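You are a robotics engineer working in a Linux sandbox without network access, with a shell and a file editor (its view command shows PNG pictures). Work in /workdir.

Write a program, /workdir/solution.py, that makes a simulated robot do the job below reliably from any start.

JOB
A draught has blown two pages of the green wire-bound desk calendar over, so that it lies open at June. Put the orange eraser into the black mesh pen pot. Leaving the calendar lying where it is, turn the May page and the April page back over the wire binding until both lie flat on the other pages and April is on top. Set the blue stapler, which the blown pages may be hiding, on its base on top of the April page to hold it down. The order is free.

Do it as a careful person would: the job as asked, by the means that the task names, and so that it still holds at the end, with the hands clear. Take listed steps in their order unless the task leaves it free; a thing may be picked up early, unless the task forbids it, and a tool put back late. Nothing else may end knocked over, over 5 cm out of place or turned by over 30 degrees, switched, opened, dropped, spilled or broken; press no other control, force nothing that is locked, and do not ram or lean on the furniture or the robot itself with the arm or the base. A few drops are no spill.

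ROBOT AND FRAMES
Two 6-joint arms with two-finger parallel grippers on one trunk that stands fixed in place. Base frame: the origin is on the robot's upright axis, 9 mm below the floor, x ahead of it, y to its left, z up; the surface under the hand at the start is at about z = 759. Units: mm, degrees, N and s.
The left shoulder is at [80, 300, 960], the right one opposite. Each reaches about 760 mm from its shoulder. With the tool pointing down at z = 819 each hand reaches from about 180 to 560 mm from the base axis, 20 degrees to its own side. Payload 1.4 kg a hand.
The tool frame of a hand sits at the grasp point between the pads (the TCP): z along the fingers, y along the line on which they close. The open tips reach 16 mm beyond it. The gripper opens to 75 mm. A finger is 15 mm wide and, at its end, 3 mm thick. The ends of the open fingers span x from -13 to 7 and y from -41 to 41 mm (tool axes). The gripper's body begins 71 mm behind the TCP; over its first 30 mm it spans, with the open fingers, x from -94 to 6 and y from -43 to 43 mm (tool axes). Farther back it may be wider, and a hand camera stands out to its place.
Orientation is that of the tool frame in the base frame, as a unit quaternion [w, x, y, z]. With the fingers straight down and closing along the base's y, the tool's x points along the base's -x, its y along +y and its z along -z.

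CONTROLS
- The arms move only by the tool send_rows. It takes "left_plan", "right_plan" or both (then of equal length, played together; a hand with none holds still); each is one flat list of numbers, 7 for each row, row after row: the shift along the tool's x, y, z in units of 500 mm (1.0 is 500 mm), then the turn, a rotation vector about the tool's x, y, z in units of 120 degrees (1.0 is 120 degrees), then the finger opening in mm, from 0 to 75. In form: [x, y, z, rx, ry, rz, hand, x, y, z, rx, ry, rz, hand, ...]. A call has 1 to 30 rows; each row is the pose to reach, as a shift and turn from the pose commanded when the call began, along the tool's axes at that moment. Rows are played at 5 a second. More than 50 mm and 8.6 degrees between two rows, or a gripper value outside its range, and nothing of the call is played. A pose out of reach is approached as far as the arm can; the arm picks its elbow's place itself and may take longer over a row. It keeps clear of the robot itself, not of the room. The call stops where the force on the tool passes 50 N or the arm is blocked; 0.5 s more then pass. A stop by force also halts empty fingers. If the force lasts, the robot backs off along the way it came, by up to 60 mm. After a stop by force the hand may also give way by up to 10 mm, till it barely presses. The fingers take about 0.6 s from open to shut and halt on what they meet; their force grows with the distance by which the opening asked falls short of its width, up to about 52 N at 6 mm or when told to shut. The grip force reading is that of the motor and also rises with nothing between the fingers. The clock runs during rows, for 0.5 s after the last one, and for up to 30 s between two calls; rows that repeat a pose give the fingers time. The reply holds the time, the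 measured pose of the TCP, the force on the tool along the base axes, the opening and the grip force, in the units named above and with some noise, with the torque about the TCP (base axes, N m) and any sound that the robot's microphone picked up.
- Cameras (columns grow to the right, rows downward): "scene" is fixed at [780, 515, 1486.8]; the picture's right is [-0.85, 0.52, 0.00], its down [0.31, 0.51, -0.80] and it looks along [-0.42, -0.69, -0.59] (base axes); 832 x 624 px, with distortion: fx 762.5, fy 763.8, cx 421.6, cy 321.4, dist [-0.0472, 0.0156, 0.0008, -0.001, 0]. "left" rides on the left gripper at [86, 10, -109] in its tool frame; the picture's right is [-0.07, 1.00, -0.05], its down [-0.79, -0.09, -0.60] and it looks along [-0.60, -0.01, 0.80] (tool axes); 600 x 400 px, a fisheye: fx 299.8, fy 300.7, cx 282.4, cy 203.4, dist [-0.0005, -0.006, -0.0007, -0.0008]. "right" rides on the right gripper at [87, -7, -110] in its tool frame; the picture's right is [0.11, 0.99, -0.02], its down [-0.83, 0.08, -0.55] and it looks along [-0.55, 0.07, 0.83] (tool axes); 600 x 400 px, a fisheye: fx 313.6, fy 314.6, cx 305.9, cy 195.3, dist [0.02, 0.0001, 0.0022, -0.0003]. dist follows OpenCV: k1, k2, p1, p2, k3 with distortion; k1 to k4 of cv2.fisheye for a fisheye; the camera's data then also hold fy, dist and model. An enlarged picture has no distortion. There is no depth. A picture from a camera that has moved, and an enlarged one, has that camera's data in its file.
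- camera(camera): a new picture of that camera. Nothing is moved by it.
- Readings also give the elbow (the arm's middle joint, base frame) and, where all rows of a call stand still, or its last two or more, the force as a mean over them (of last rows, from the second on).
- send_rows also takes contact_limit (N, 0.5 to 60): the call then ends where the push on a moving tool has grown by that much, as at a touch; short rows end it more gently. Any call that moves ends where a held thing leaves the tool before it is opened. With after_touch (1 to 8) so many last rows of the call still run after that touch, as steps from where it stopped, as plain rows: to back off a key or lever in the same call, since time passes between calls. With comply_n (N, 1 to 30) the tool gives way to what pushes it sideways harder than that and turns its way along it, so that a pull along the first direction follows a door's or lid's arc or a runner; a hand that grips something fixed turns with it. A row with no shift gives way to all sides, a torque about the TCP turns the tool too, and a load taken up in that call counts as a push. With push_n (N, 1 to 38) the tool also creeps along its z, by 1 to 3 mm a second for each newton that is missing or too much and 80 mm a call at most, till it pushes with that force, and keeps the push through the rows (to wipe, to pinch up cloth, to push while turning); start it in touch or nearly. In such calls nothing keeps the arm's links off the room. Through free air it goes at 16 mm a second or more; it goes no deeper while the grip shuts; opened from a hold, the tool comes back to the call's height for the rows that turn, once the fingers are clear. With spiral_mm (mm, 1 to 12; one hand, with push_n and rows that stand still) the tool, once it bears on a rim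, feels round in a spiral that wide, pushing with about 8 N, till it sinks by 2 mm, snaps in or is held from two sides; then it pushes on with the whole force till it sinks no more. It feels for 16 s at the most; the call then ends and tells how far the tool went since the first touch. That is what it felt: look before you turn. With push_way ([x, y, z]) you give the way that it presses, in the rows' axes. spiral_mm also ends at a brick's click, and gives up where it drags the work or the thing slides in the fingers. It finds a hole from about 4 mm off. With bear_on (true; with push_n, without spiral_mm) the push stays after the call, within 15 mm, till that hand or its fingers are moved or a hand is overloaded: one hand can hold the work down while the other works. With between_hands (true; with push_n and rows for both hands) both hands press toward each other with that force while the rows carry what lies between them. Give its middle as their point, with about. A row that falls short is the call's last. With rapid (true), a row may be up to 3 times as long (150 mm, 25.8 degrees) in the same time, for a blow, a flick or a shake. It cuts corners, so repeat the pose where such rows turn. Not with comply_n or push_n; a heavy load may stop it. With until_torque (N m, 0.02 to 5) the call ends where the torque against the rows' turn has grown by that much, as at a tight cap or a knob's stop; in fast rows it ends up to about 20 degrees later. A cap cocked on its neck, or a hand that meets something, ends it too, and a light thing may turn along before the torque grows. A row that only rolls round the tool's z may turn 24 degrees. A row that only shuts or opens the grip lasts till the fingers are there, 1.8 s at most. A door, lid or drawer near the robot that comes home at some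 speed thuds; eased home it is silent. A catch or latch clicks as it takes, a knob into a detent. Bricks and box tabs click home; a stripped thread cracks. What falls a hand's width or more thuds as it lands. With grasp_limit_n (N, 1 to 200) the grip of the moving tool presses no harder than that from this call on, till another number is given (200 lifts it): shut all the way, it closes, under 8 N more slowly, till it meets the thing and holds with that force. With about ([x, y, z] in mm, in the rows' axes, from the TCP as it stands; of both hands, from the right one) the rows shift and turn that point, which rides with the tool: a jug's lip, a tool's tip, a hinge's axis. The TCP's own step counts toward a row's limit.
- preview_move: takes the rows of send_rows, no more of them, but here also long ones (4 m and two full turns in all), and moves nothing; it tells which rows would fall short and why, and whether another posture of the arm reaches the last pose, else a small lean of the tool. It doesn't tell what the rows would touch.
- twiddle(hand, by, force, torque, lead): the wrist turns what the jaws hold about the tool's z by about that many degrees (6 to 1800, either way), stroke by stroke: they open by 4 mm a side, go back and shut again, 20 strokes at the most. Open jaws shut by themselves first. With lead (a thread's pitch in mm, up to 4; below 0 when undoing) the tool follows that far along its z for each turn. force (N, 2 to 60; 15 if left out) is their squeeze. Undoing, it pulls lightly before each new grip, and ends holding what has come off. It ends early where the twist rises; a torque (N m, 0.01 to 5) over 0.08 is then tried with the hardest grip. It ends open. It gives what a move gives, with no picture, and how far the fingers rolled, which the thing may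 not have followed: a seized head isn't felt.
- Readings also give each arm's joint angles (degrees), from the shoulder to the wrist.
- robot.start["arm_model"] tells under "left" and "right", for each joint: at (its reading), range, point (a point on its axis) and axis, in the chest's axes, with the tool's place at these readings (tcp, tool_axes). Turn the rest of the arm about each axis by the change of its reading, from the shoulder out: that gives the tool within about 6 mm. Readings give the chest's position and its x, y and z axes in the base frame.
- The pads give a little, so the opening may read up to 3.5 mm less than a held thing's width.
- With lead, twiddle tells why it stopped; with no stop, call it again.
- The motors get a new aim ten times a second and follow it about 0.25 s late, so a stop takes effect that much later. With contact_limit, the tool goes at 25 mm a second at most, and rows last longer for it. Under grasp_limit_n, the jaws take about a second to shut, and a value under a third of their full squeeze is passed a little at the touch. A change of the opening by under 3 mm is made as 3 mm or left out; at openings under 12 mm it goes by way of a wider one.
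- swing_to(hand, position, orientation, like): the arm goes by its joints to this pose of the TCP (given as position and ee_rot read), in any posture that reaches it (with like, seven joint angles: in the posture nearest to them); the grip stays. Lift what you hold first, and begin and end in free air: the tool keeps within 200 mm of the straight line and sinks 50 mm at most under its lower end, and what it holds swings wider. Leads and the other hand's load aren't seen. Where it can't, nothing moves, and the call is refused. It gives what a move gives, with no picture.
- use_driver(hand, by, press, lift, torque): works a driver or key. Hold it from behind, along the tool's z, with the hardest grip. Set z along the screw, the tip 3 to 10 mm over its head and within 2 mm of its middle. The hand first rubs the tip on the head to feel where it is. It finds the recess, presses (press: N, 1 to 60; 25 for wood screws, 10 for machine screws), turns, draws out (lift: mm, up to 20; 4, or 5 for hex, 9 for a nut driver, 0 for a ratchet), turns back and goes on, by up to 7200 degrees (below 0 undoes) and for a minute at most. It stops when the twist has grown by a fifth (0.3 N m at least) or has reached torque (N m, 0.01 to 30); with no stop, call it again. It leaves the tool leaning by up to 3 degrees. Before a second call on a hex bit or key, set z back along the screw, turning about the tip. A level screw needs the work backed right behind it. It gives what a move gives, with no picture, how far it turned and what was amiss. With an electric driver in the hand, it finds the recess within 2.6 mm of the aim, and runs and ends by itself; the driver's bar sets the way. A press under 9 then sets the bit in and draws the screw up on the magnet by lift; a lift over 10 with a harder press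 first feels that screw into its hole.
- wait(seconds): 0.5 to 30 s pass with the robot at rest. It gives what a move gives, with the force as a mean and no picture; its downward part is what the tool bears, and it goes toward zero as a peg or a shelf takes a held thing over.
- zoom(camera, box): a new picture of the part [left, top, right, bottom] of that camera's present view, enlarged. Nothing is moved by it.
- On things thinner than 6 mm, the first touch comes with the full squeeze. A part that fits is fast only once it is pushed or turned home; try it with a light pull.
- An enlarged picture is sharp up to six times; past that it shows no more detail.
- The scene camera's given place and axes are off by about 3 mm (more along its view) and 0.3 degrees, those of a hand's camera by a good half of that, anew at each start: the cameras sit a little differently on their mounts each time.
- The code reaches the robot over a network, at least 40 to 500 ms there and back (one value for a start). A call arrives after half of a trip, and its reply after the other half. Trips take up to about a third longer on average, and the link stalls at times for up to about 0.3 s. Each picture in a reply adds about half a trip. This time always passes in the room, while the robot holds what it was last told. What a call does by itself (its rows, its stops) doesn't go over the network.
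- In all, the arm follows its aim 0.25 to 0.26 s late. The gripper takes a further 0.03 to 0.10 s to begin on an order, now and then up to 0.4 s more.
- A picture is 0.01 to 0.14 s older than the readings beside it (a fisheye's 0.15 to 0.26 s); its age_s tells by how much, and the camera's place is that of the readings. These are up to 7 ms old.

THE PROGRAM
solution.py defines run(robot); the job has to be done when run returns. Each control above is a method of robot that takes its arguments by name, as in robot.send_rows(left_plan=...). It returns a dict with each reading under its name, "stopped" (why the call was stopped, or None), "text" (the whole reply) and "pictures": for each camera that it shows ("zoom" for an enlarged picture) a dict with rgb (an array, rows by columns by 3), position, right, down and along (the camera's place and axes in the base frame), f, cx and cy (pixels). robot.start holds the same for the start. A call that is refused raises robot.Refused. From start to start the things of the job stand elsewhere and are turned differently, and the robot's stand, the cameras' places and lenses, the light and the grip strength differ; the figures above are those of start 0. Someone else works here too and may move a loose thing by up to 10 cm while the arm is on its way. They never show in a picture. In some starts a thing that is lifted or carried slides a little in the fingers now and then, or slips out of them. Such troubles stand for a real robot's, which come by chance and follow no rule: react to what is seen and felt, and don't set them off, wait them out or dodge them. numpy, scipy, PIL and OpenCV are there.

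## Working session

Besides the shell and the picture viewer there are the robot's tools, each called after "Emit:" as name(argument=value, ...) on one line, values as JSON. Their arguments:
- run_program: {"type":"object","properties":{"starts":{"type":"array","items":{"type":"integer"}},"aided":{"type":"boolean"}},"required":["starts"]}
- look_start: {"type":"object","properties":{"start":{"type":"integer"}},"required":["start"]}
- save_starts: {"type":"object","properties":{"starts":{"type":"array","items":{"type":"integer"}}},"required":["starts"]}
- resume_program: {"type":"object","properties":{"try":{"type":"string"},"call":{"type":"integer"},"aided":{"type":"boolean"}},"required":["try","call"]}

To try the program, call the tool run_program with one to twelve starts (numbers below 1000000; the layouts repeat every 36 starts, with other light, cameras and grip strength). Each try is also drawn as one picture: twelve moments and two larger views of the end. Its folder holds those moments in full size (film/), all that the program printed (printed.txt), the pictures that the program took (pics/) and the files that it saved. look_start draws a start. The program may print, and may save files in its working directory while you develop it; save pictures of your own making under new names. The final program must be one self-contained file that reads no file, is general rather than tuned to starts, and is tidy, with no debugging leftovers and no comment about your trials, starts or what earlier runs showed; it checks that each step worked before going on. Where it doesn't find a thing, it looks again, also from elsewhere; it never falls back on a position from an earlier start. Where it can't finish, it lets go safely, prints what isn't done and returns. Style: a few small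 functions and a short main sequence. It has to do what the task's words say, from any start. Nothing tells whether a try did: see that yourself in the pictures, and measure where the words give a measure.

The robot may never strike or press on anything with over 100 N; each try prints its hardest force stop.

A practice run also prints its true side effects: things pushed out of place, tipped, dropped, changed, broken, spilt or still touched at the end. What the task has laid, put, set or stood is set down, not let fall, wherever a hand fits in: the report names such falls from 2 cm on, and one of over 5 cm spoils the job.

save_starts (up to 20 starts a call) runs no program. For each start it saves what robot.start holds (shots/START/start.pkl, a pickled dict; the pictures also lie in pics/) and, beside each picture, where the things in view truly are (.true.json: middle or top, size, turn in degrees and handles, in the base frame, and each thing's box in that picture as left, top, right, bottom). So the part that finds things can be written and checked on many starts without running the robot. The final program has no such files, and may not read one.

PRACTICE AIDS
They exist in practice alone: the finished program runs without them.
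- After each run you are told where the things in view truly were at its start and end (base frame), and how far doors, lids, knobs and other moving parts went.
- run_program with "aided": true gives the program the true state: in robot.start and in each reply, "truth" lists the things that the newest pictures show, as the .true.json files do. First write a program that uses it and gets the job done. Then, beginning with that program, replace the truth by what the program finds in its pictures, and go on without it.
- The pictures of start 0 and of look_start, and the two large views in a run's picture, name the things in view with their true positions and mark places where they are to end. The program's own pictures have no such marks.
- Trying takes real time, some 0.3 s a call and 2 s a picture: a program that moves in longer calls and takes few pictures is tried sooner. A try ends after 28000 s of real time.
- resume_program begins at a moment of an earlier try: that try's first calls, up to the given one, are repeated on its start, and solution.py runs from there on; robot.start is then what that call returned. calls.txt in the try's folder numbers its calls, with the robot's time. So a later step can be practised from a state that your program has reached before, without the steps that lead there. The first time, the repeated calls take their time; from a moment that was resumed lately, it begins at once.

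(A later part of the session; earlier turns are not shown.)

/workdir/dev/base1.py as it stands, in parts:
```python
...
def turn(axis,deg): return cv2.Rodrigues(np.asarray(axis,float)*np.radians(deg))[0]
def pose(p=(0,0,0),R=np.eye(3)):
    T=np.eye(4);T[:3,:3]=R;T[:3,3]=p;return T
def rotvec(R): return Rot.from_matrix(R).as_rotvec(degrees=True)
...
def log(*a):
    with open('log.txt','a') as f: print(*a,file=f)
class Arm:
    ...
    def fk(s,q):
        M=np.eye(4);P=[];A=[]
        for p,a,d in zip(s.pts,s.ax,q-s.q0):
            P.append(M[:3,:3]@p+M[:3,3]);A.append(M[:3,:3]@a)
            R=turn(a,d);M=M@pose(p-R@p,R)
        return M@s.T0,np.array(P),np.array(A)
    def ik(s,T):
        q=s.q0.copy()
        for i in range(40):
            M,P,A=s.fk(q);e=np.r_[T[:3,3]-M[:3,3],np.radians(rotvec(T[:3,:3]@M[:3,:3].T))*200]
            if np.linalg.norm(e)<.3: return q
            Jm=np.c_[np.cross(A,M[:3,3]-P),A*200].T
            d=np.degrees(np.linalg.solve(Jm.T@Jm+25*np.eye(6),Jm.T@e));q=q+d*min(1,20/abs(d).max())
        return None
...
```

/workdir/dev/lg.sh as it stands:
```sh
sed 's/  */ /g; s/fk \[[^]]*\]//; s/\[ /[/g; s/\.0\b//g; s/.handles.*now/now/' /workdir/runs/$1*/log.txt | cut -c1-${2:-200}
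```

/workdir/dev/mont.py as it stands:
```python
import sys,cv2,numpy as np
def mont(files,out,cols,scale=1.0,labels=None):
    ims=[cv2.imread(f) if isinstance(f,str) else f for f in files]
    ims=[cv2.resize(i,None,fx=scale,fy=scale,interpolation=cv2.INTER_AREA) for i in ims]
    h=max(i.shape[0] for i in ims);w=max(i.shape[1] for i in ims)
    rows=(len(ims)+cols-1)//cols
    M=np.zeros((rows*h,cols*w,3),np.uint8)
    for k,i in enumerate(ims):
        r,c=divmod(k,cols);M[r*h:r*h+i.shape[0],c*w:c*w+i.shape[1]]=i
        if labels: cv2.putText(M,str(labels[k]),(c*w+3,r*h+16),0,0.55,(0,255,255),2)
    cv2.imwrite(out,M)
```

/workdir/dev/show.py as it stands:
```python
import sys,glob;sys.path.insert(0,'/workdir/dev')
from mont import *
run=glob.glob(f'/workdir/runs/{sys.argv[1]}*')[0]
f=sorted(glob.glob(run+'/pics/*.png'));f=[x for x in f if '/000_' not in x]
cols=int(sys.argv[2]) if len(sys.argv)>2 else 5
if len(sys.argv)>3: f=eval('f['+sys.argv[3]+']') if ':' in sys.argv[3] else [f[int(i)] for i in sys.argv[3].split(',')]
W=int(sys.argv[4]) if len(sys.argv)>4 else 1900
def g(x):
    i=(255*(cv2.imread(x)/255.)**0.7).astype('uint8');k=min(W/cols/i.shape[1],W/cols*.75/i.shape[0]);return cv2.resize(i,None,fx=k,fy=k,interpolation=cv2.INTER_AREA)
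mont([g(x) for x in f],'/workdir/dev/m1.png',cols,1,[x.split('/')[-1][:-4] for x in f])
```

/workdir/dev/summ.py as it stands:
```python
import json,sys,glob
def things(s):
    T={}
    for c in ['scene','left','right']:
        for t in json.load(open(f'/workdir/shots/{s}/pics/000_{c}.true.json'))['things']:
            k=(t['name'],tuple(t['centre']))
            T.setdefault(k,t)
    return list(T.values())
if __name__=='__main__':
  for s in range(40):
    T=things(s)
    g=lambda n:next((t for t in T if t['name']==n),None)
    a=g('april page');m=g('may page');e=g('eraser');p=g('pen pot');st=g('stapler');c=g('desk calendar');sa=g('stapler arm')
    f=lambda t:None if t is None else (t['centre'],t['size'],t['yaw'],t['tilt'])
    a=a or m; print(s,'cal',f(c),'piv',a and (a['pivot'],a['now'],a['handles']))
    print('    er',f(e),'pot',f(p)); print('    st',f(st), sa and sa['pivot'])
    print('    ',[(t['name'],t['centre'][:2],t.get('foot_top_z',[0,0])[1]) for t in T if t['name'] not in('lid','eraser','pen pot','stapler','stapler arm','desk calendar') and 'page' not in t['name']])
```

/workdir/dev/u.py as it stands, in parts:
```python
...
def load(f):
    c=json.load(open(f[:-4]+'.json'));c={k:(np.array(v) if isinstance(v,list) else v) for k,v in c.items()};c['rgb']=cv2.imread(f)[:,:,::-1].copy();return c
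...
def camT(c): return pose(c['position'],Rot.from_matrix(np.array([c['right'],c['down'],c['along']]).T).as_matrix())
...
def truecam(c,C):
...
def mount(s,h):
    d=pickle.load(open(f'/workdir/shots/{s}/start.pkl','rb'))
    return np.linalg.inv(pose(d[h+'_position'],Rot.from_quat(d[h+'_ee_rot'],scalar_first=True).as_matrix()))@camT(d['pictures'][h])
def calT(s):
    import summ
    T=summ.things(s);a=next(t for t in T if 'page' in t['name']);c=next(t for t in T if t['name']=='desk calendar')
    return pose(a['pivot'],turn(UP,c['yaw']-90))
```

```bash
cd /workdir; sh dev/lg.sh 008 | sed 's/ q \[[^]]*\]//' | grep -v margin | sed -n '4,17p;28,70p'; python3 dev/show.py 008 7
```

```text
{'name': 'eraser', 'centre': [458, -34, 768], 'size': [63, 22, 12], 'yaw': -3, 'tilt': 1, 'foot_top_z': [761, 774]}
right t 9.7 goal [440. -42. 834.] err [-3. 2.1 -3.4] rerr [-0. 1. 0.1]  F [4.2, 2.6, -1.1] op 55 0 
{'name': 'eraser', 'centre': [458, -34, 768], 'size': [63, 22, 12], 'yaw': -3, 'tilt': 1, 'foot_top_z': [761, 774]}
right t 11.5 goal [440. -42. 779.] err [-0.2 2.6 6.5] rerr [0.6 -0. 0.1]  F [-0.8, -0.1, 3.1] op 55 0 
right t 12.5 goal [440.2 -44.1 769.8] err [-0.8 2.4 5.6] rerr [0.5 -0.1 0.1]  F [-0.3, 0.3, 1.6] op 55 0 
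 settled [-0.6 0.3 1.4]
right t 16.2 goal [440.2 -44.1 769.8] err [-0.4 2.5 5.6] rerr [0.5 -0.3 0.3]  F [-1.6, -1.2, 1.8] op 21.5 21.7 
right t 18.9 goal [440. -42. 924.] err [-2.9 -1.2 -8.7] rerr [-0.6 1.1 0.4]  F [0, -2, -3.5] op 21.5 22 
right t 22.5 goal [395. -187. 912.] err [-1.1 0.9 1.6] rerr [-0. -0.3 0.1]  F [-4.8, -0.2, -1.1] op 21.5 21.1 
right t 23.5 goal [395.9 -187.7 910.7] err [-1.3 0.4 2.8] rerr [-0. -0.3 0.1]  F [-3.7, 0, -0.1] op 21.5 20.6 
right t 24.4 goal [396.2 -187.5 909.5] err [-1.6 0.3 3.8] rerr [-0. -0.3 0.1]  F [-2.6, -0.3, -0.7] op 21.5 20.8 
 settled [-0.4 -0.2 1.3]
right t 27 goal [396.2 -187.5 839.5] err [1.3 1.8 4.3] rerr [-0.1 -0.7 0.2]  F [-1.7, -1.3, 2.2] op 21.5 20.8 
{'name': 'eraser', 'centre': [412, -178, 805], 'size': [63, 22, 12], 'yaw': 14, 'tilt': 37, 'foot_top_z': [781, 829]}
right t 45.1 goal [386.9 -59.4 874.3] err [-0.3 0.4 2. ] rerr [0.4 -0.4 -0.3]  F [-2.8, -2.1, -0.1] op 0 32 
{'name': 'april page', 'centre': [401, 39, 826], now': 97, 'shut_open': [0, 335]}
right t 47.1 goal [432.9 -61.8 867.8] err [-3.5 -2.3 -1.8] rerr [-0.2 0.3 -0.3]  F [-4.3, -1.8, 2] op 0 32.6 
{'name': 'april page', 'centre': [480, 35, 762], now': 0.3, 'shut_open': [0, 335]}
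right t 51.5 goal [339. -6.4 903. ] err [1.6 -2.7 1.1] rerr [-0.3 -0.5 0.2]  F [-5, -4.6, -1.5] op 75 0 
right t 55.3 goal [380. -250. 960.] err [2.8 2. 0.1] rerr [0.2 -0.1 0.6]  F [3.6, 1.5, 1.5] op 75 0 
right t 60.4 goal [280. 30. 833.] err [-0.3 -1.6 1.4] rerr [0.2 0.6 0.3]  F [-1.7, -4.5, 0.1] op 75 0.2 
right t 65.5 goal [320. 30. 873.] err [-0.6 -1.1 -1.9] rerr [-0.6 0.5 -0.3]  F [-1.3, -0.8, -1.3] op 75 0.1 
 settled [-0.6 -1.1 -1.9]
right t 67.7 goal [320. 30. 783.] err [1. 2.5 5.1] rerr [0.2 -0.4 -0.1]  F [1.2, 0.4, 2.2] op 75 0.1 
right t 68.7 goal [319.2 28. 778.9] err [0.5 2.4 5.2] rerr [0.1 -0.3 -0.1]  F [0.7, 0.7, 2.6] op 75 0.1 
 settled [-0.3 0.4 1.1]
right t 71 goal [319.2 28. 778.9] err [1.1 3. 5.6] rerr [0.2 -0.5 -0.1]  F [0.8, 0.7, 2.5] op 34 57.3 
right t 72.3 goal [320. 30. 823.] err [-6.1 -7.7 -11.8] rerr [-1.7 1.4 -0.1]  F [-0.5, 0.3, -4.9] op 34 56.9 
right t 75.2 goal [478.9 26.4 828. ] err [-7.3 -6.3 -5.4] rerr [-1. 1.1 -0.2]  F [-6.8, -4, -1.5] op 34 56.8 
{'name': 'stapler', 'centre': [469, 28, 805], 'size': [145, 37, 31], 'yaw': -112, 'tilt': 4, 'foot_top_z': [785, 824]}
right t 76.7 goal [478.9 26.4 822. ] err [-7.9 -6.9 -3.9] rerr [-1.2 1.2 -0.4]  F [0.1, 0, 0.5] op 34 57.2 
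right t 77.6 goal [478.9 26.4 816. ] err [-7.9 -6.4 -5.1] rerr [-1.4 1.5 -0.4]  F [-3.9, -1.6, -0.1] op 34 56.7 
right t 78.6 goal [478.9 26.4 810. ] err [-5.6 -4.4 -1.2] rerr [-0.9 1. -0.3]  F [-2.9, -2.5, 0.3] op 34 57.5 
right t 79.7 goal [478.9 26.4 804. ] err [-4.9 -4.1 -1.4] rerr [-0.9 1. -0.4]  F [0.4, -0.3, -0.4] op 34 57 
right t 80.7 goal [478.9 26.4 798. ] err [-4.5 -3.4 1.2] rerr [-0.9 0.9 -0.4]  F [-0.7, 0.6, 2.7] op 34 56.8 
right t 81.6 goal [478.9 26.4 792. ] err [-3.8 -3.1 5.8] rerr [-0.7 0.7 -0.3]  F [-1.1, -0.3, 3.3] op 34 56.6 
right t 82.6 goal [478.9 26.4 786. ] err [-1.3 -0.3 8.8] rerr [-0.1 0.1 -0.3]  F [-3.1, -2.9, 3.1] op 34 57 
right t 83.6 goal [478.9 26.4 780. ] err [2.5 2.7 14.1] rerr [0.8 -0.8 -0.2]  F [-0.4, -0.1, 4.6] op 34 57 
{'name': 'stapler', 'centre': [479, 35, 778], 'size': [145, 37, 31], 'yaw': -113, 'tilt': 3, 'foot_top_z': [761, 795]}
right t 85.5 goal [478.9 26.4 780. ] err [1.8 2.8 10.9] rerr [0.6 -0.6 -0.2]  F [-2, -1.7, 2.9] op 70 0.1 
right t 87.1 goal [478.9 26.4 860. ] err [-2. -1.4 -9.3] rerr [-0.3 0.8 -0.2]  F [-0.1, 0, -2.4] op 70 0 
right t 90.8 goal [380. -200. 960.] err [1.7 4.3 -3.1] rerr [0.1 0. 0.6]  F [-1.6, -0.6, -1.6] op 70 0 
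```

View /workdir/dev/m1.png

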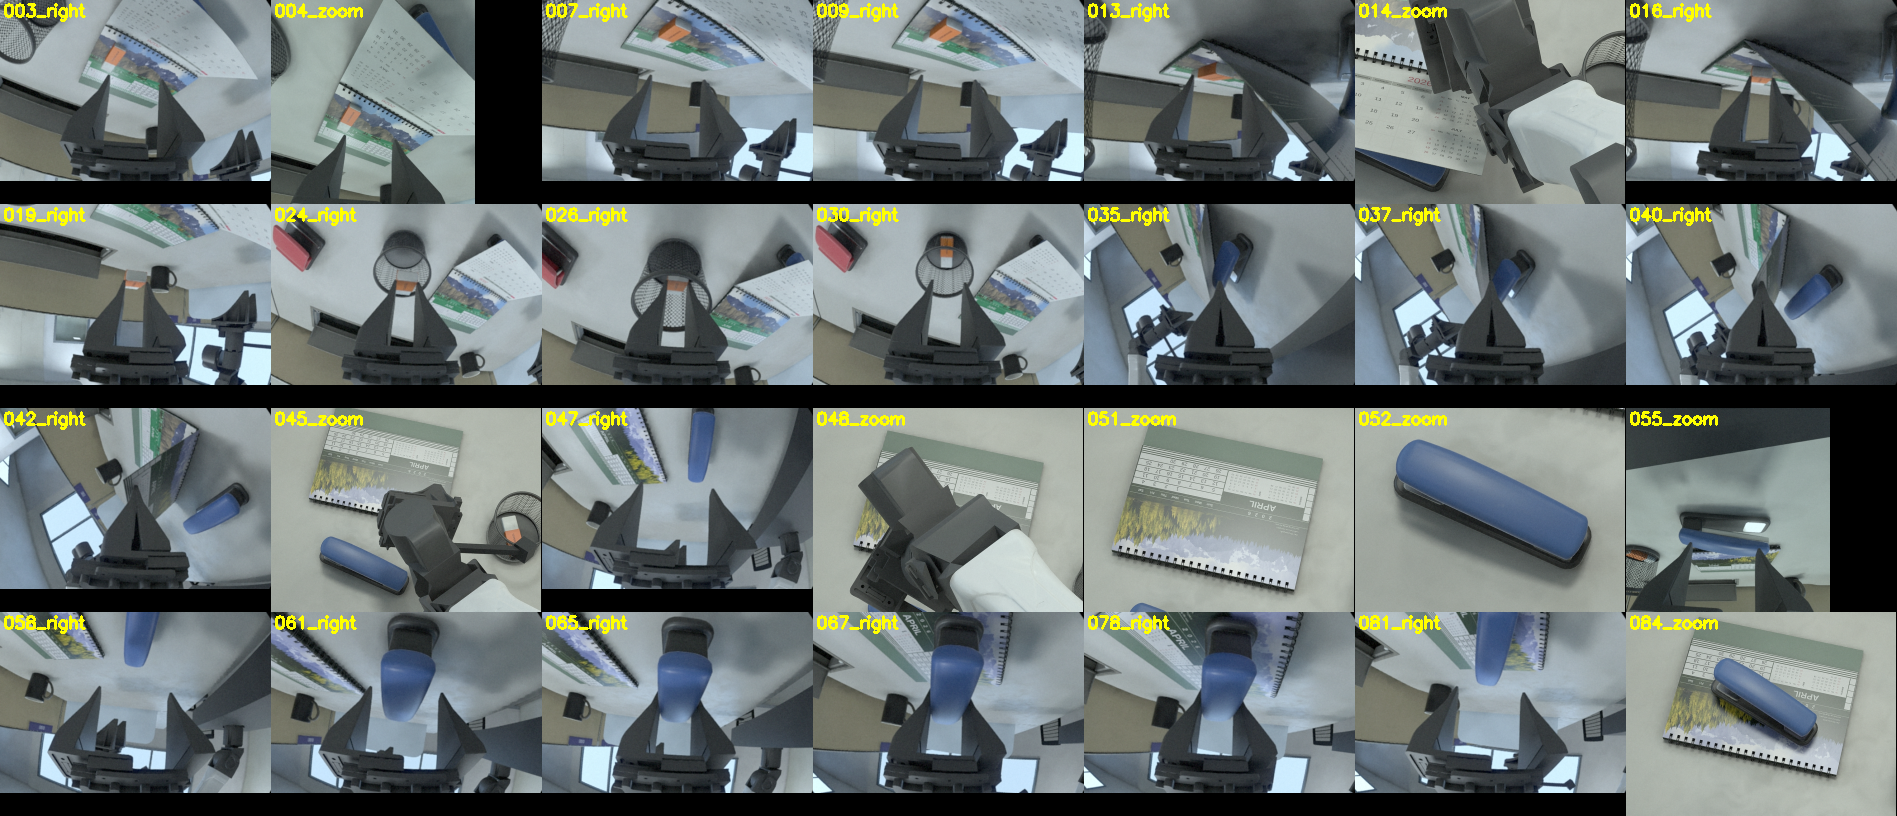

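```bash
cd /workdir/dev; cat > jo.py <<'E'
from u import *
from scipy.optimize import least_squares
class Rb: start=pickle.load(open('../shots/3/start.pkl','rb'))
A=Arm(Rb,'right');C=calT(3);M=np.linalg.inv(mount(3,'right'));D=[]
for run,last in [('005',61),('007',40),('008',43)]:
    for f in sorted(glob.glob(f'../runs/{run}_start3/pics/*_right.png')):
        if int(f[-13:-10])>last: continue
        c=load(f);t,n=truecam(c,C)
        if n>=28: D.append((camT(c)@M,camT(t)@M,A.ik(camT(c)@M),n))
def e(a,b): return np.r_[b[:3,3]-a[:3,3],rotvec(b[:3,:3]@a[:3,:3].T)*3]
def res(x): return np.concatenate([e(A.fk(q+x[:6])[0],b) for a,b,q,n in D])
def res2(x): return np.r_[np.concatenate([e(A.fk(q+x[:6])[0]@pose(x[6:9],turn(x[9:12],1)),b) for a,b,q,n in D]),x*.1]
for f,n in[(res,6),(res2,12)]:
    r=least_squares(f,np.zeros(n));print(r.x,np.sqrt((r.fun[:6*len(D)].reshape(-1,6)**2).mean(0))/[1,1,1,3,3,3])
for (a,b,q,n),x in zip(D,r.fun.reshape(-1,6)):print(n,q.round(),e(a,b)/[1,1,1,3,3,3],x/[1,1,1,3,3,3])
E
python3 jo.py
```

```text
Traceback (most recent call last):
  File "/workdir/dev/jo.py", line 8, in <module>
    c=load(f);t,n=truecam(c,C)
                  ~~~~~~~^^^^^
  File "/workdir/dev/u.py", line 27, in truecam
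    ms=[m for m,n in cv2.BFMatcher().knnMatch(_d,d,k=2) if m.distance<.8*n.distance]
                     ~~~~~~~~~~~~~~~~~~~~~~~~^^^^^^^^^^
cv2.error: OpenCV(4.12.0) /io/opencv/modules/features2d/src/matchers.cpp:761: error: (-215:Assertion failed) _queryDescriptors.type() == trainDescType in function 'knnMatchImpl'
```

Emit:
save_starts(starts=[40,41,42,43,44,45,46,47,48,49,50,51,52,53,54,55,56,57,58,59])

```text
shots/40: start.pkl, pics/000_scene.true.json, pics/000_right.true.json, pics/000_left.true.json
shots/41: start.pkl, pics/000_scene.true.json, pics/000_right.true.json, pics/000_left.true.json
shots/42: start.pkl, pics/000_scene.true.json, pics/000_right.true.json, pics/000_left.true.json
shots/43: start.pkl, pics/000_scene.true.json, pics/000_right.true.json, pics/000_left.true.json
shots/44: start.pkl, pics/000_scene.true.json, pics/000_right.true.json, pics/000_left.true.json
shots/45: start.pkl, pics/000_scene.true.json, pics/000_right.true.json, pics/000_left.true.json
shots/46: start.pkl, pics/000_scene.true.json, pics/000_right.true.json, pics/000_left.true.json
shots/47: start.pkl, pics/000_scene.true.json, pics/000_right.true.json, pics/000_left.true.json
shots/48: start.pkl, pics/000_scene.true.json, pics/000_right.true.json, pics/000_left.true.json
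shots/49: start.pkl, pics/000_scene.true.json, pics/000_right.true.json, pics/000_left.true.json
shots/50: start.pkl, pics/000_scene.true.json, pics/000_right.true.json, pics/000_left.true.json
shots/51: start.pkl, pics/000_scene.true.json, pics/000_right.true.json, pics/000_left.true.json
shots/52: start.pkl, pics/000_scene.true.json, pics/000_right.true.json, pics/000_left.true.json
shots/53: start.pkl, pics/000_scene.true.json, pics/000_right.true.json, pics/000_left.true.json
shots/54: start.pkl, pics/000_scene.true.json, pics/000_right.true.json, pics/000_left.true.json
shots/55: start.pkl, pics/000_scene.true.json, pics/000_right.true.json, pics/000_left.true.json
shots/56: start.pkl, pics/000_scene.true.json, pics/000_right.true.json, pics/000_left.true.json
shots/57: start.pkl, pics/000_scene.true.json, pics/000_right.true.json, pics/000_left.true.json
shots/58: start.pkl, pics/000_scene.true.json, pics/000_right.true.json, pics/000_left.true.json
shots/59: start.pkl, pics/000_scene.true.json, pics/000_right.true.json, pics/000_left.true.json
```

Emit:
save_starts(starts=[60,61,62,63,64,65,66,67,68,69,70,71,72,73,74,75,76,77,78,79])

```text
shots/60: start.pkl, pics/000_scene.true.json, pics/000_right.true.json, pics/000_left.true.json
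shots/61: start.pkl, pics/000_scene.true.json, pics/000_right.true.json, pics/000_left.true.json
shots/62: start.pkl, pics/000_scene.true.json, pics/000_right.true.json, pics/000_left.true.json
shots/63: start.pkl, pics/000_scene.true.json, pics/000_right.true.json, pics/000_left.true.json
shots/64: start.pkl, pics/000_scene.true.json, pics/000_right.true.json, pics/000_left.true.json
shots/65: start.pkl, pics/000_scene.true.json, pics/000_right.true.json, pics/000_left.true.json
shots/66: start.pkl, pics/000_scene.true.json, pics/000_right.true.json, pics/000_left.true.json
shots/67: start.pkl, pics/000_scene.true.json, pics/000_right.true.json, pics/000_left.true.json
shots/68: start.pkl, pics/000_scene.true.json, pics/000_right.true.json, pics/000_left.true.json
shots/69: start.pkl, pics/000_scene.true.json, pics/000_right.true.json, pics/000_left.true.json
shots/70: start.pkl, pics/000_scene.true.json, pics/000_right.true.json, pics/000_left.true.json
shots/71: start.pkl, pics/000_scene.true.json, pics/000_right.true.json, pics/000_left.true.json
shots/72: start.pkl, pics/000_scene.true.json, pics/000_right.true.json, pics/000_left.true.json
shots/73: start.pkl, pics/000_scene.true.json, pics/000_right.true.json, pics/000_left.true.json
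shots/74: start.pkl, pics/000_scene.true.json, pics/000_right.true.json, pics/000_left.true.json
shots/75: start.pkl, pics/000_scene.true.json, pics/000_right.true.json, pics/000_left.true.json
shots/76: start.pkl, pics/000_scene.true.json, pics/000_right.true.json, pics/000_left.true.json
shots/77: start.pkl, pics/000_scene.true.json, pics/000_right.true.json, pics/000_left.true.json
shots/78: start.pkl, pics/000_scene.true.json, pics/000_right.true.json, pics/000_left.true.json
shots/79: start.pkl, pics/000_scene.true.json, pics/000_right.true.json, pics/000_left.true.json
```

Emit:
save_starts(starts=[80,81,82,83,84,85,86,87,88,89,90,91,92,93,94,95,96,97,98,99])

```text
shots/80: start.pkl, pics/000_scene.true.json, pics/000_right.true.json, pics/000_left.true.json
shots/81: start.pkl, pics/000_scene.true.json, pics/000_right.true.json, pics/000_left.true.json
shots/82: start.pkl, pics/000_scene.true.json, pics/000_right.true.json, pics/000_left.true.json
shots/83: start.pkl, pics/000_scene.true.json, pics/000_right.true.json, pics/000_left.true.json
shots/84: start.pkl, pics/000_scene.true.json, pics/000_right.true.json, pics/000_left.true.json
shots/85: start.pkl, pics/000_scene.true.json, pics/000_right.true.json, pics/000_left.true.json
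shots/86: start.pkl, pics/000_scene.true.json, pics/000_right.true.json, pics/000_left.true.json
shots/87: start.pkl, pics/000_scene.true.json, pics/000_right.true.json, pics/000_left.true.json
shots/88: start.pkl, pics/000_scene.true.json, pics/000_right.true.json, pics/000_left.true.json
shots/89: start.pkl, pics/000_scene.true.json, pics/000_right.true.json, pics/000_left.true.json
shots/90: start.pkl, pics/000_scene.true.json, pics/000_right.true.json, pics/000_left.true.json
shots/91: start.pkl, pics/000_scene.true.json, pics/000_right.true.json, pics/000_left.true.json
shots/92: start.pkl, pics/000_scene.true.json, pics/000_right.true.json, pics/000_left.true.json
shots/93: start.pkl, pics/000_scene.true.json, pics/000_right.true.json, pics/000_left.true.json
shots/94: start.pkl, pics/000_scene.true.json, pics/000_right.true.json, pics/000_left.true.json
shots/95: start.pkl, pics/000_scene.true.json, pics/000_right.true.json, pics/000_left.true.json
shots/96: start.pkl, pics/000_scene.true.json, pics/000_right.true.json, pics/000_left.true.json
shots/97: start.pkl, pics/000_scene.true.json, pics/000_right.true.json, pics/000_left.true.json
shots/98: start.pkl, pics/000_scene.true.json, pics/000_right.true.json, pics/000_left.true.json
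shots/99: start.pkl, pics/000_scene.true.json, pics/000_right.true.json, pics/000_left.true.json
```

Emit:
save_starts(starts=[100,101,102,103,104,105,106,107,108,109,110,111,112,113,114,115,116,117,118,119])

```text
shots/100: start.pkl, pics/000_scene.true.json, pics/000_right.true.json, pics/000_left.true.json
shots/101: start.pkl, pics/000_scene.true.json, pics/000_right.true.json, pics/000_left.true.json
shots/102: start.pkl, pics/000_scene.true.json, pics/000_right.true.json, pics/000_left.true.json
shots/103: start.pkl, pics/000_scene.true.json, pics/000_right.true.json, pics/000_left.true.json
shots/104: start.pkl, pics/000_scene.true.json, pics/000_right.true.json, pics/000_left.true.json
shots/105: start.pkl, pics/000_scene.true.json, pics/000_right.true.json, pics/000_left.true.json
shots/106: start.pkl, pics/000_scene.true.json, pics/000_right.true.json, pics/000_left.true.json
shots/107: start.pkl, pics/000_scene.true.json, pics/000_right.true.json, pics/000_left.true.json
shots/108: start.pkl, pics/000_scene.true.json, pics/000_right.true.json, pics/000_left.true.json
shots/109: start.pkl, pics/000_scene.true.json, pics/000_right.true.json, pics/000_left.true.json
shots/110: start.pkl, pics/000_scene.true.json, pics/000_right.true.json, pics/000_left.true.json
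shots/111: start.pkl, pics/000_scene.true.json, pics/000_right.true.json, pics/000_left.true.json
shots/112: start.pkl, pics/000_scene.true.json, pics/000_right.true.json, pics/000_left.true.json
shots/113: start.pkl, pics/000_scene.true.json, pics/000_right.true.json, pics/000_left.true.json
shots/114: start.pkl, pics/000_scene.true.json, pics/000_right.true.json, pics/000_left.true.json
shots/115: start.pkl, pics/000_scene.true.json, pics/000_right.true.json, pics/000_left.true.json
shots/116: start.pkl, pics/000_scene.true.json, pics/000_right.true.json, pics/000_left.true.json
shots/117: start.pkl, pics/000_scene.true.json, pics/000_right.true.json, pics/000_left.true.json
shots/118: start.pkl, pics/000_scene.true.json, pics/000_right.true.json, pics/000_left.true.json
shots/119: start.pkl, pics/000_scene.true.json, pics/000_right.true.json, pics/000_left.true.json
```

```bash
cd /workdir/dev; sed -i 's/^        ms=\[m for/        if d is None or len(d)<3: return None,0\n        ms=[m for/' u.py; python3 jo.py | sed 's/  */ /g'; python3 - <<'E'
from u import *
import summ
im=np.full((700,2000,3),255,'u1');col={'sparkling water bottle':(0,160,0),'glue bottle':(0,140,255),'coffee jar':(0,0,200),'mug':(0,0,0),'glue stick':(200,200,0),'hole punch':(200,180,255)}
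names={}
for s in range(120):
    T=summ.things(s);C=calT(s);I=np.linalg.inv(C)
    for t in T:
        if 'size' in t:
            p=np.array(t['centre']);l=I[:3,:3]@p+I[:3,3]
            if abs(l[1]+70)<500: names.setdefault(t['name'],[0,t['size']])[0]+=1
            if t['name'] in col:
                r=int(t['size'][1]/8)
                cv2.circle(im,(int(500-p[1]*.8),int(700-p[0]*.8)),r,col[t['name']],2)
                cv2.circle(im,(int(1450-l[1]*.8),int(400-l[0]*.8)),r,col[t['name']],2)
    cv2.circle(im,(int(500-C[1,3]*.8),int(700-C[0,3]*.8)),2,(255,0,0),-1)
cv2.rectangle(im,(1450-87,400-137),(1450+87,400+95),(255,0,0));cv2.circle(im,(1450+176,392),33,(255,0,0))
for k in range(0,900,100):cv2.putText(im,str(k),(500,int(700-k*.8)),0,.4,0);cv2.putText(im,str(k-300),(1450,int(400-(k-300)*.8)),0,.4,0)
for k in range(-600,700,100):cv2.putText(im,str(k),(int(500-k*.8),680),0,.4,0);cv2.putText(im,str(k),(int(1450-k*.8),600),0,.4,0)
cv2.imwrite('m1.png',cv2.resize(im,None,fx=.8,fy=.8,interpolation=cv2.INTER_AREA));print(names)
E
```

```text
[ 1.1 -2.9 4.6 -5.7 1.2 -0.3] [2.5 2.1 2.4 0.4 0.3 0.2]
[ 1.8 -2.8 4.1 -5.1 0.5 -2.2 -0.5 -6.2 1.6 0.9 -0.5 2.6] [0.8 1.4 2.3 0.5 0.2 0.2]
46 [45. 27. 83. 51. 96. 18.] [-3.2 8.1 5.2 1.9 -3.8 0.6] [-1.8 3.1 3.1 -0.2 -0.1 -0.3]
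76 [34. 47. 69. 52. 99. 36.] [-3. 6.8 2.7 1.2 -4. 1. ] [-1.2 -0.3 -1.4 0.1 -0.1 -0. ]
88 [34. 51. 74. 42. 99. 36.] [-2.7 6.9 2.9 1.2 -4.1 0.9] [-0.7 -0.1 -2.3 0.1 -0.1 -0.1]
70 [34. 53. 75. 40. 99. 36.] [-2.5 6. 3.1 1.1 -4.3 1. ] [-0.6 -1.1 -2.4 -0. -0.4 0. ]
75 [34. 53. 75. 40. 99. 36.] [-2.4 5.7 2.9 1.1 -4.4 1. ] [-0.4 -1.5 -2.6 0. -0.4 -0. ]
98 [34. 47. 56. 66. 99. 36.] [-1.4 5.4 1.9 1.2 -3.9 0.8] [-0.6 -2.5 -1.9 0.1 0.1 -0.3]
30 [ 19. 16. 106. 39. 92. 4.] [ 2. 0.4 5. 0.3 -4.1 0.7] [ 0.3 -2.9 4.8 -0.1 0.4 -0.3]
31 [ 19. 15. 103. 43. 91. 4.] [ 2.8 2.1 1.5 0.5 -4.9 0.9] [ 0.8 -1.4 1.7 0.1 -0.4 -0. ]
64 [ 46. 23. 93. 45. 83. -23.] [ 1.4 7.3 4.7 2.5 -3.8 0.8] [ 0.2 -1.4 2.8 -0.4 -0.1 -0.1]
73 [ 52. 30. 96. 35. 82. -23.] [-0.5 9.3 5.1 2.3 -3.7 0.5] [-0.3 0.4 1.3 -0.9 -0.3 -0.4]
47 [38. 37. 79. 53. 93. 16.] [-0.9 7.1 2.5 1.6 -3.8 0.8] [-0.8 1.3 0.9 -0. 0.2 -0.3]
32 [ 36. 27. 115. -1. 95. 7.] [-3.4 6.2 10. 1.4 -4.2 0.5] [ 0. 2.2 0.7 -0.6 -0.3 -0.1]
55 [ 36. 17. 106. 17. 95. 6.] [-3.2 3.8 9.8 1.4 -4.3 0.3] [-0.5 -0.7 3.3 -0.6 -0.3 -0.3]
35 [18. 33. 79. 73. 90. 3.] [ 1.9 3.2 -5.3 0.9 -4.6 1.3] [-1.7 -0.3 -1.6 0.8 -0. -0.1]
29 [18. 37. 88. 59. 90. 3.] [ 2. 3.1 -3.4 0.7 -4.5 1.4] [-1. -0.3 -1. 0.6 0.1 -0. ]
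31 [18. 34. 77. 74. 90. 3.] [ 4.1 2.7 -6. 1.1 -4.4 1.4] [ 0.4 -0.8 -2.2 0.9 0.2 -0. ]
58 [38. 37. 79. 53. 93. 16.] [-1.3 6.2 2.2 1.7 -4.1 0.9] [-1.3 0.4 0.6 0.1 0. -0.2]
34 [ 36. 26. 115. -1. 95. 7.] [-3.7 5.5 10.3 1.3 -4.2 0.6] [-0.3 1.6 1.1 -0.7 -0.3 -0. ]
30 [ 36. 26. 115. -1. 95. 7.] [-3.9 5.6 10.4 1.3 -4.2 0.5] [-0.5 1.6 1.1 -0.7 -0.3 -0.1]
62 [ 35. 17. 106. 18. 95. 6.] [-2.1 4.1 8.4 1.6 -4.2 0.5] [ 0.5 -0.5 1.9 -0.4 -0.3 -0.1]
31 [18. 37. 88. 59. 90. 3.] [ 2.2 3.9 -4.2 0.8 -4.5 1.3] [-0.8 0.5 -1.8 0.7 0.1 -0.1]
39 [18. 34. 77. 74. 90. 3.] [ 3.6 3.8 -7.7 1.1 -4.5 1.3] [-0.2 0.3 -4. 1. 0.1 -0. ]
{'eraser': [120, [64.0, 23.0, 12.0]], 'pen pot': [120, [83.0, 83.0, 102.0]], 'stapler': [120, [159.0, 40.0, 34.0]], 'desk calendar': [120, [218.0, 177.0, 12.0]], 'sparkling water bottle': [45, [64.0, 64.0, 213.0]], 'lid': [60, [32.0, 32.0, 13.0]], 'hole punch': [88, [111.0, 102.0, 37.0]], 'glue stick': [15, [25.0, 24.0, 97.0]], 'coffee jar': [13, [80.0, 80.0, 163.0]], 'glue bottle': [15, [66.0, 42.0, 175.0]], 'mug': [8, [116.0, 78.0, 95.0]]}
```

View /workdir/dev/m1.png

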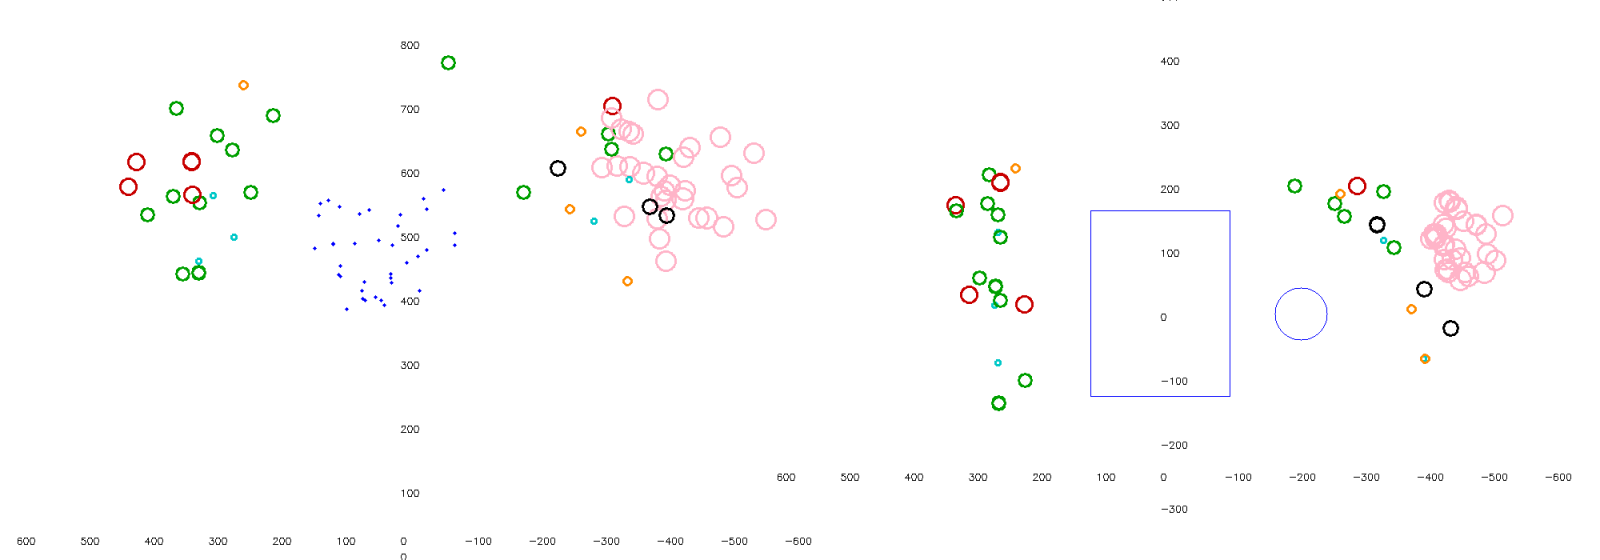

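```bash
cd /workdir/dev; cat > p0_geom.py <<'E'
"""Tidy the desk: eraser into the pen pot, calendar back to April, stapler on top.

Lengths are in mm, angles in degrees, poses are 4x4 matrices in the base frame.
The calendar's frame sits in the middle of its wire binding: x runs across the
lying pages, y along the binding, z up.
"""
from collections import namedtuple
from itertools import product

import cv2
import numpy as np
from scipy.optimize import least_squares, minimize
from scipy.spatial.transform import Rotation

X, Y, Z = np.eye(3)


# ---------------------------------------------------------------- geometry

def turn(vector):
    return cv2.Rodrigues(np.radians(np.asarray(vector, float)))[0]


def pose(position=(0, 0, 0), rotation=np.eye(3)):
    result = np.eye(4)
    result[:3, :3], result[:3, 3] = rotation, position
    return result


def apply(frame, points):
    return np.asarray(points, float) @ frame[:3, :3].T + frame[:3, 3]


def within(frame, points):
    return (np.asarray(points, float) - frame[:3, 3]) @ frame[:3, :3]


def shifted(frame, shift):
    return pose(frame[:3, 3] + shift, frame[:3, :3])


def gap(start, end):
    """Shift and rotation vector, along the base axes, that lead from start to end."""
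    rotation = Rotation.from_matrix(end[:3, :3] @ start[:3, :3].T)
    return end[:3, 3] - start[:3, 3], rotation.as_rotvec(degrees=True)


def heading(vector):
    return np.degrees(np.arctan2(vector[1], vector[0]))


def length(vectors):
    return np.linalg.norm(vectors, axis=-1)


def grid(xs, ys, z):
    return np.stack(np.broadcast_arrays(*np.meshgrid(xs, ys, indexing="ij"), z), -1).astype(float)


def box(xs, ys, zs):
    return np.array(list(product(xs, ys, zs)), float)


E
cat > p1_view.py <<'E'
# ---------------------------------------------------------------- pictures

DESK_HEIGHT = 750  # only a first guess for rectifying pictures


class View:
    """A picture, its camera's pose, and its tones against the bare desk."""

    def __init__(self, picture, correction=np.eye(4)):
        axes = np.array([picture[name] for name in ("right", "down", "along")]).T
        self.place = correction @ pose(picture["position"], Rotation.from_matrix(axes).as_matrix())
        self.focal = np.array([picture["f"], picture.get("fy", picture["f"])])
        self.middle = np.array([picture["cx"], picture["cy"]])
        self.lens = np.array(picture.get("dist", np.zeros(5)), float)
        self.fisheye = picture.get("model") == "fisheye"
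        rgb = cv2.GaussianBlur(np.float32(picture["rgb"]), (0, 0), 0.7)
        self.clear = np.float32(rgb.max(2) > 3)
        self.log_rgb = np.log(rgb + 6)
        self.balance(self.desk_colour())

    def desk_colour(self):
        points = grid(range(260, 800, 10), range(-450, 400, 10), DESK_HEIGHT)
        colours = self.sample(self.log_rgb, points)[self.sees(points)]
        colours = colours if len(colours) > 50 else self.log_rgb.reshape(-1, 3)
        light = colours.mean(1)
        return np.median(colours[light > np.percentile(light, 80) - 0.35], 0)

    def balance(self, desk):
        """Tones are logarithms of lightness, greenness and blueness; the desk's are zero."""
        red, green, blue = np.moveaxis(self.log_rgb - desk, 2, 0)
        self.tones = np.dstack([(red + green + blue) / 3, green - (red + blue) / 2, blue - red])

    def pixels(self, points):
        local = within(self.place, points)
        flat = local[..., :2] / np.maximum(local[..., 2:], 1e-3)
        radius = np.maximum(length(flat)[..., None], 1e-9)
        if self.fisheye:
            angle = np.arctan(radius)
            flat = flat * angle / radius * np.polyval([*self.lens[::-1], 1], angle ** 2)
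        else:
            square = np.minimum(radius, 1.5) ** 2
            flat = flat * (1 + self.lens[0] * square + self.lens[1] * square ** 2)
        return np.clip(flat * self.focal + self.middle, -9999, 9999)

    def point_at(self, pixel, height):
        flat = (pixel - self.middle) / self.focal
        if self.fisheye:
            flat = flat * np.tan(length(flat)) / max(length(flat), 1e-9)
        ray = self.place[:3, :3] @ [*flat, 1]
        return self.place[:3, 3] + ray * (height - self.place[2, 3]) / min(ray[2], -1e-3)

    def sample(self, image, points):
        pixels = np.float32(self.pixels(points))
        values = cv2.remap(image, pixels.reshape(-1, *pixels.shape[-2:]), None,
                           cv2.INTER_LINEAR, borderMode=cv2.BORDER_CONSTANT)
        return values.reshape(pixels.shape[:-1] + image.shape[2:])

    def sees(self, points):
        return self.sample(self.clear, points) > 0.99

    def outline(self, points):
        return cv2.convexHull(np.float32(self.pixels(points)))

    def hide(self, points):
        cv2.fillConvexPoly(self.clear, np.int32(self.outline(points)), 0)


E
cat > lib.py <<'E'
import glob,pickle,json,sys,time
exec(''.join(open(f).read() for f in sorted(glob.glob('/workdir/dev/p[0-9]_*.py'))))
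import u,summ
from u import load,calT,mount,mont
np.set_printoptions(precision=2,suppress=True,linewidth=200)
def start(s): return pickle.load(open(f'/workdir/shots/{s}/start.pkl','rb'))
def thing(s,n): return next((t for t in summ.things(s) if t['name']==n),None)
def untone(t):
    L,g,b=np.moveaxis(t,-1,0);G=L+2*g/3;m=L-g/3
    return np.uint8(np.clip(170*np.exp(np.stack([m+b/2,G,m-b/2],-1))-6,0,255))
E
python3 - <<'E'
from lib import *
xs=np.arange(-20,190,.5);ys=np.arange(-125,125,.5)
G=grid(xs,ys,np.interp(xs,[0,138,139,171],[4.3,2.2,0,0])[:,None])
ref=None;acc=[]
for s in [3]+list(range(120)):
    d=start(s);c=d['pictures']['scene']
    if c['along'][2]>-.85:continue
    v=View(c);C=calT(s);a=v.sample(v.tones,apply(C,G))
    if ref is None: ref=a;W=[]
    m=np.zeros(a.shape[:2],'u1');m[40:]=1
    try: cc,w=cv2.findTransformECC(ref[...,0].copy(),a[...,0].copy(),np.eye(2,3,dtype='f4'),cv2.MOTION_AFFINE,(3,100,1e-5),m,9)
    except: continue
    if cc>.75: acc.append(cv2.warpAffine(a,w,a.shape[1::-1],flags=cv2.INTER_LINEAR|cv2.WARP_INVERSE_MAP));W.append(w)
w=np.mean(W,0);print(len(acc),w)
M=cv2.warpAffine(np.median(acc,0),w,a.shape[1::-1]);np.save('june_mean.npy',M)
z=View(load('../runs/008_start3/pics/051_zoom.png'));z.balance(View(start(3)['pictures']['scene']).desk_colour())
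Ap=cv2.warpAffine(z.sample(z.tones,apply(calT(3),G)),w,a.shape[1::-1])
z=View(load('../runs/005_start3/pics/001_zoom.png'));z.balance(View(start(3)['pictures']['scene']).desk_colour())
Ju=cv2.warpAffine(z.sample(z.tones,apply(calT(3),G)),w,a.shape[1::-1])
sh=lambda M:u.grid(cv2.resize(untone(M)[...,::-1],None,fx=1.25,fy=1.25),(-20,190),(-125,125),2.5)
mont([sh(M),sh(Ju),sh(Ap)],'m1.png',3)
for n,(x0,x1,y0,y1) in dict(stand=(145,165,-90,90),stripe=(129,137,-90,90),grid=(90,125,5,100),small=(104,125,-95,-5),band=(88,98,-40,-5),meadow=(73,78,20,50),brown=(55,65,-40,40),mtn=(28,40,-40,100),sky=(10,16,-50,0),cloud=(10,20,25,55),eraser=(30,50,-76,-64),back=(-20,-8,-90,90),yellow=(35,60,40,100),forest=(52,75,-50,0)).items():
    f=lambda M:M[(x0+20)*2:(x1+20)*2,(y0+125)*2:(y1+125)*2].mean((0,1));print(n,f(M),f(Ju),f(Ap))
E
```

```text
28 [[ 1.   -0.02 -2.37]
 [ 0.01  1.   -9.69]]
stand [-0.33  0.09  0.06] [-0.52  0.09  0.05] [-0.34  0.08  0.06]
stripe [0.05 0.06 0.07] [-0.12  0.05  0.05] [-0.04  0.    0.03]
grid [ 0.15 -0.01  0.04] [-0.03 -0.02  0.03] [ 0.13 -0.02  0.03]
small [ 0.26 -0.02  0.04] [ 0.08 -0.02  0.03] [ 0.25 -0.02  0.03]
band [-0.14  0.17  0.09] [-0.31  0.15  0.08] [-0.21  0.02  0.02]
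meadow [-0.21  0.2   0.13] [-0.37  0.18  0.1 ] [-0.32  0.03 -0.02]
brown [-0.08  0.   -0.07] [-0.23 -0.01 -0.04] [-0.12  0.03 -0.07]
mtn [-0.14 -0.06  0.16] [-0.3  -0.05  0.14] [-0.05  0.02 -0.04]
sky [ 0.21 -0.05  0.27] [ 0.06 -0.03  0.2 ] [ 0.35 -0.04  0.08]
cloud [ 0.29 -0.01  0.02] [ 0.13 -0.01  0.01] [ 0.15 -0.08  0.18]
eraser [-0.14 -0.07 -0.64] [-0.21 -0.13 -0.54] [ 0.11 -0.04  0.12]
back [ 0.18 -0.01  0.01] [-0.01 -0.01  0.01] [-0.1 -0.   0. ]
yellow [-0.34 -0.05  0.11] [-0.51 -0.04  0.1 ] [-0.31  0.12 -0.28]
forest [-0.04  0.03 -0.03] [-0.19  0.02 -0.  ] [-0.11 -0.    0.02]
```

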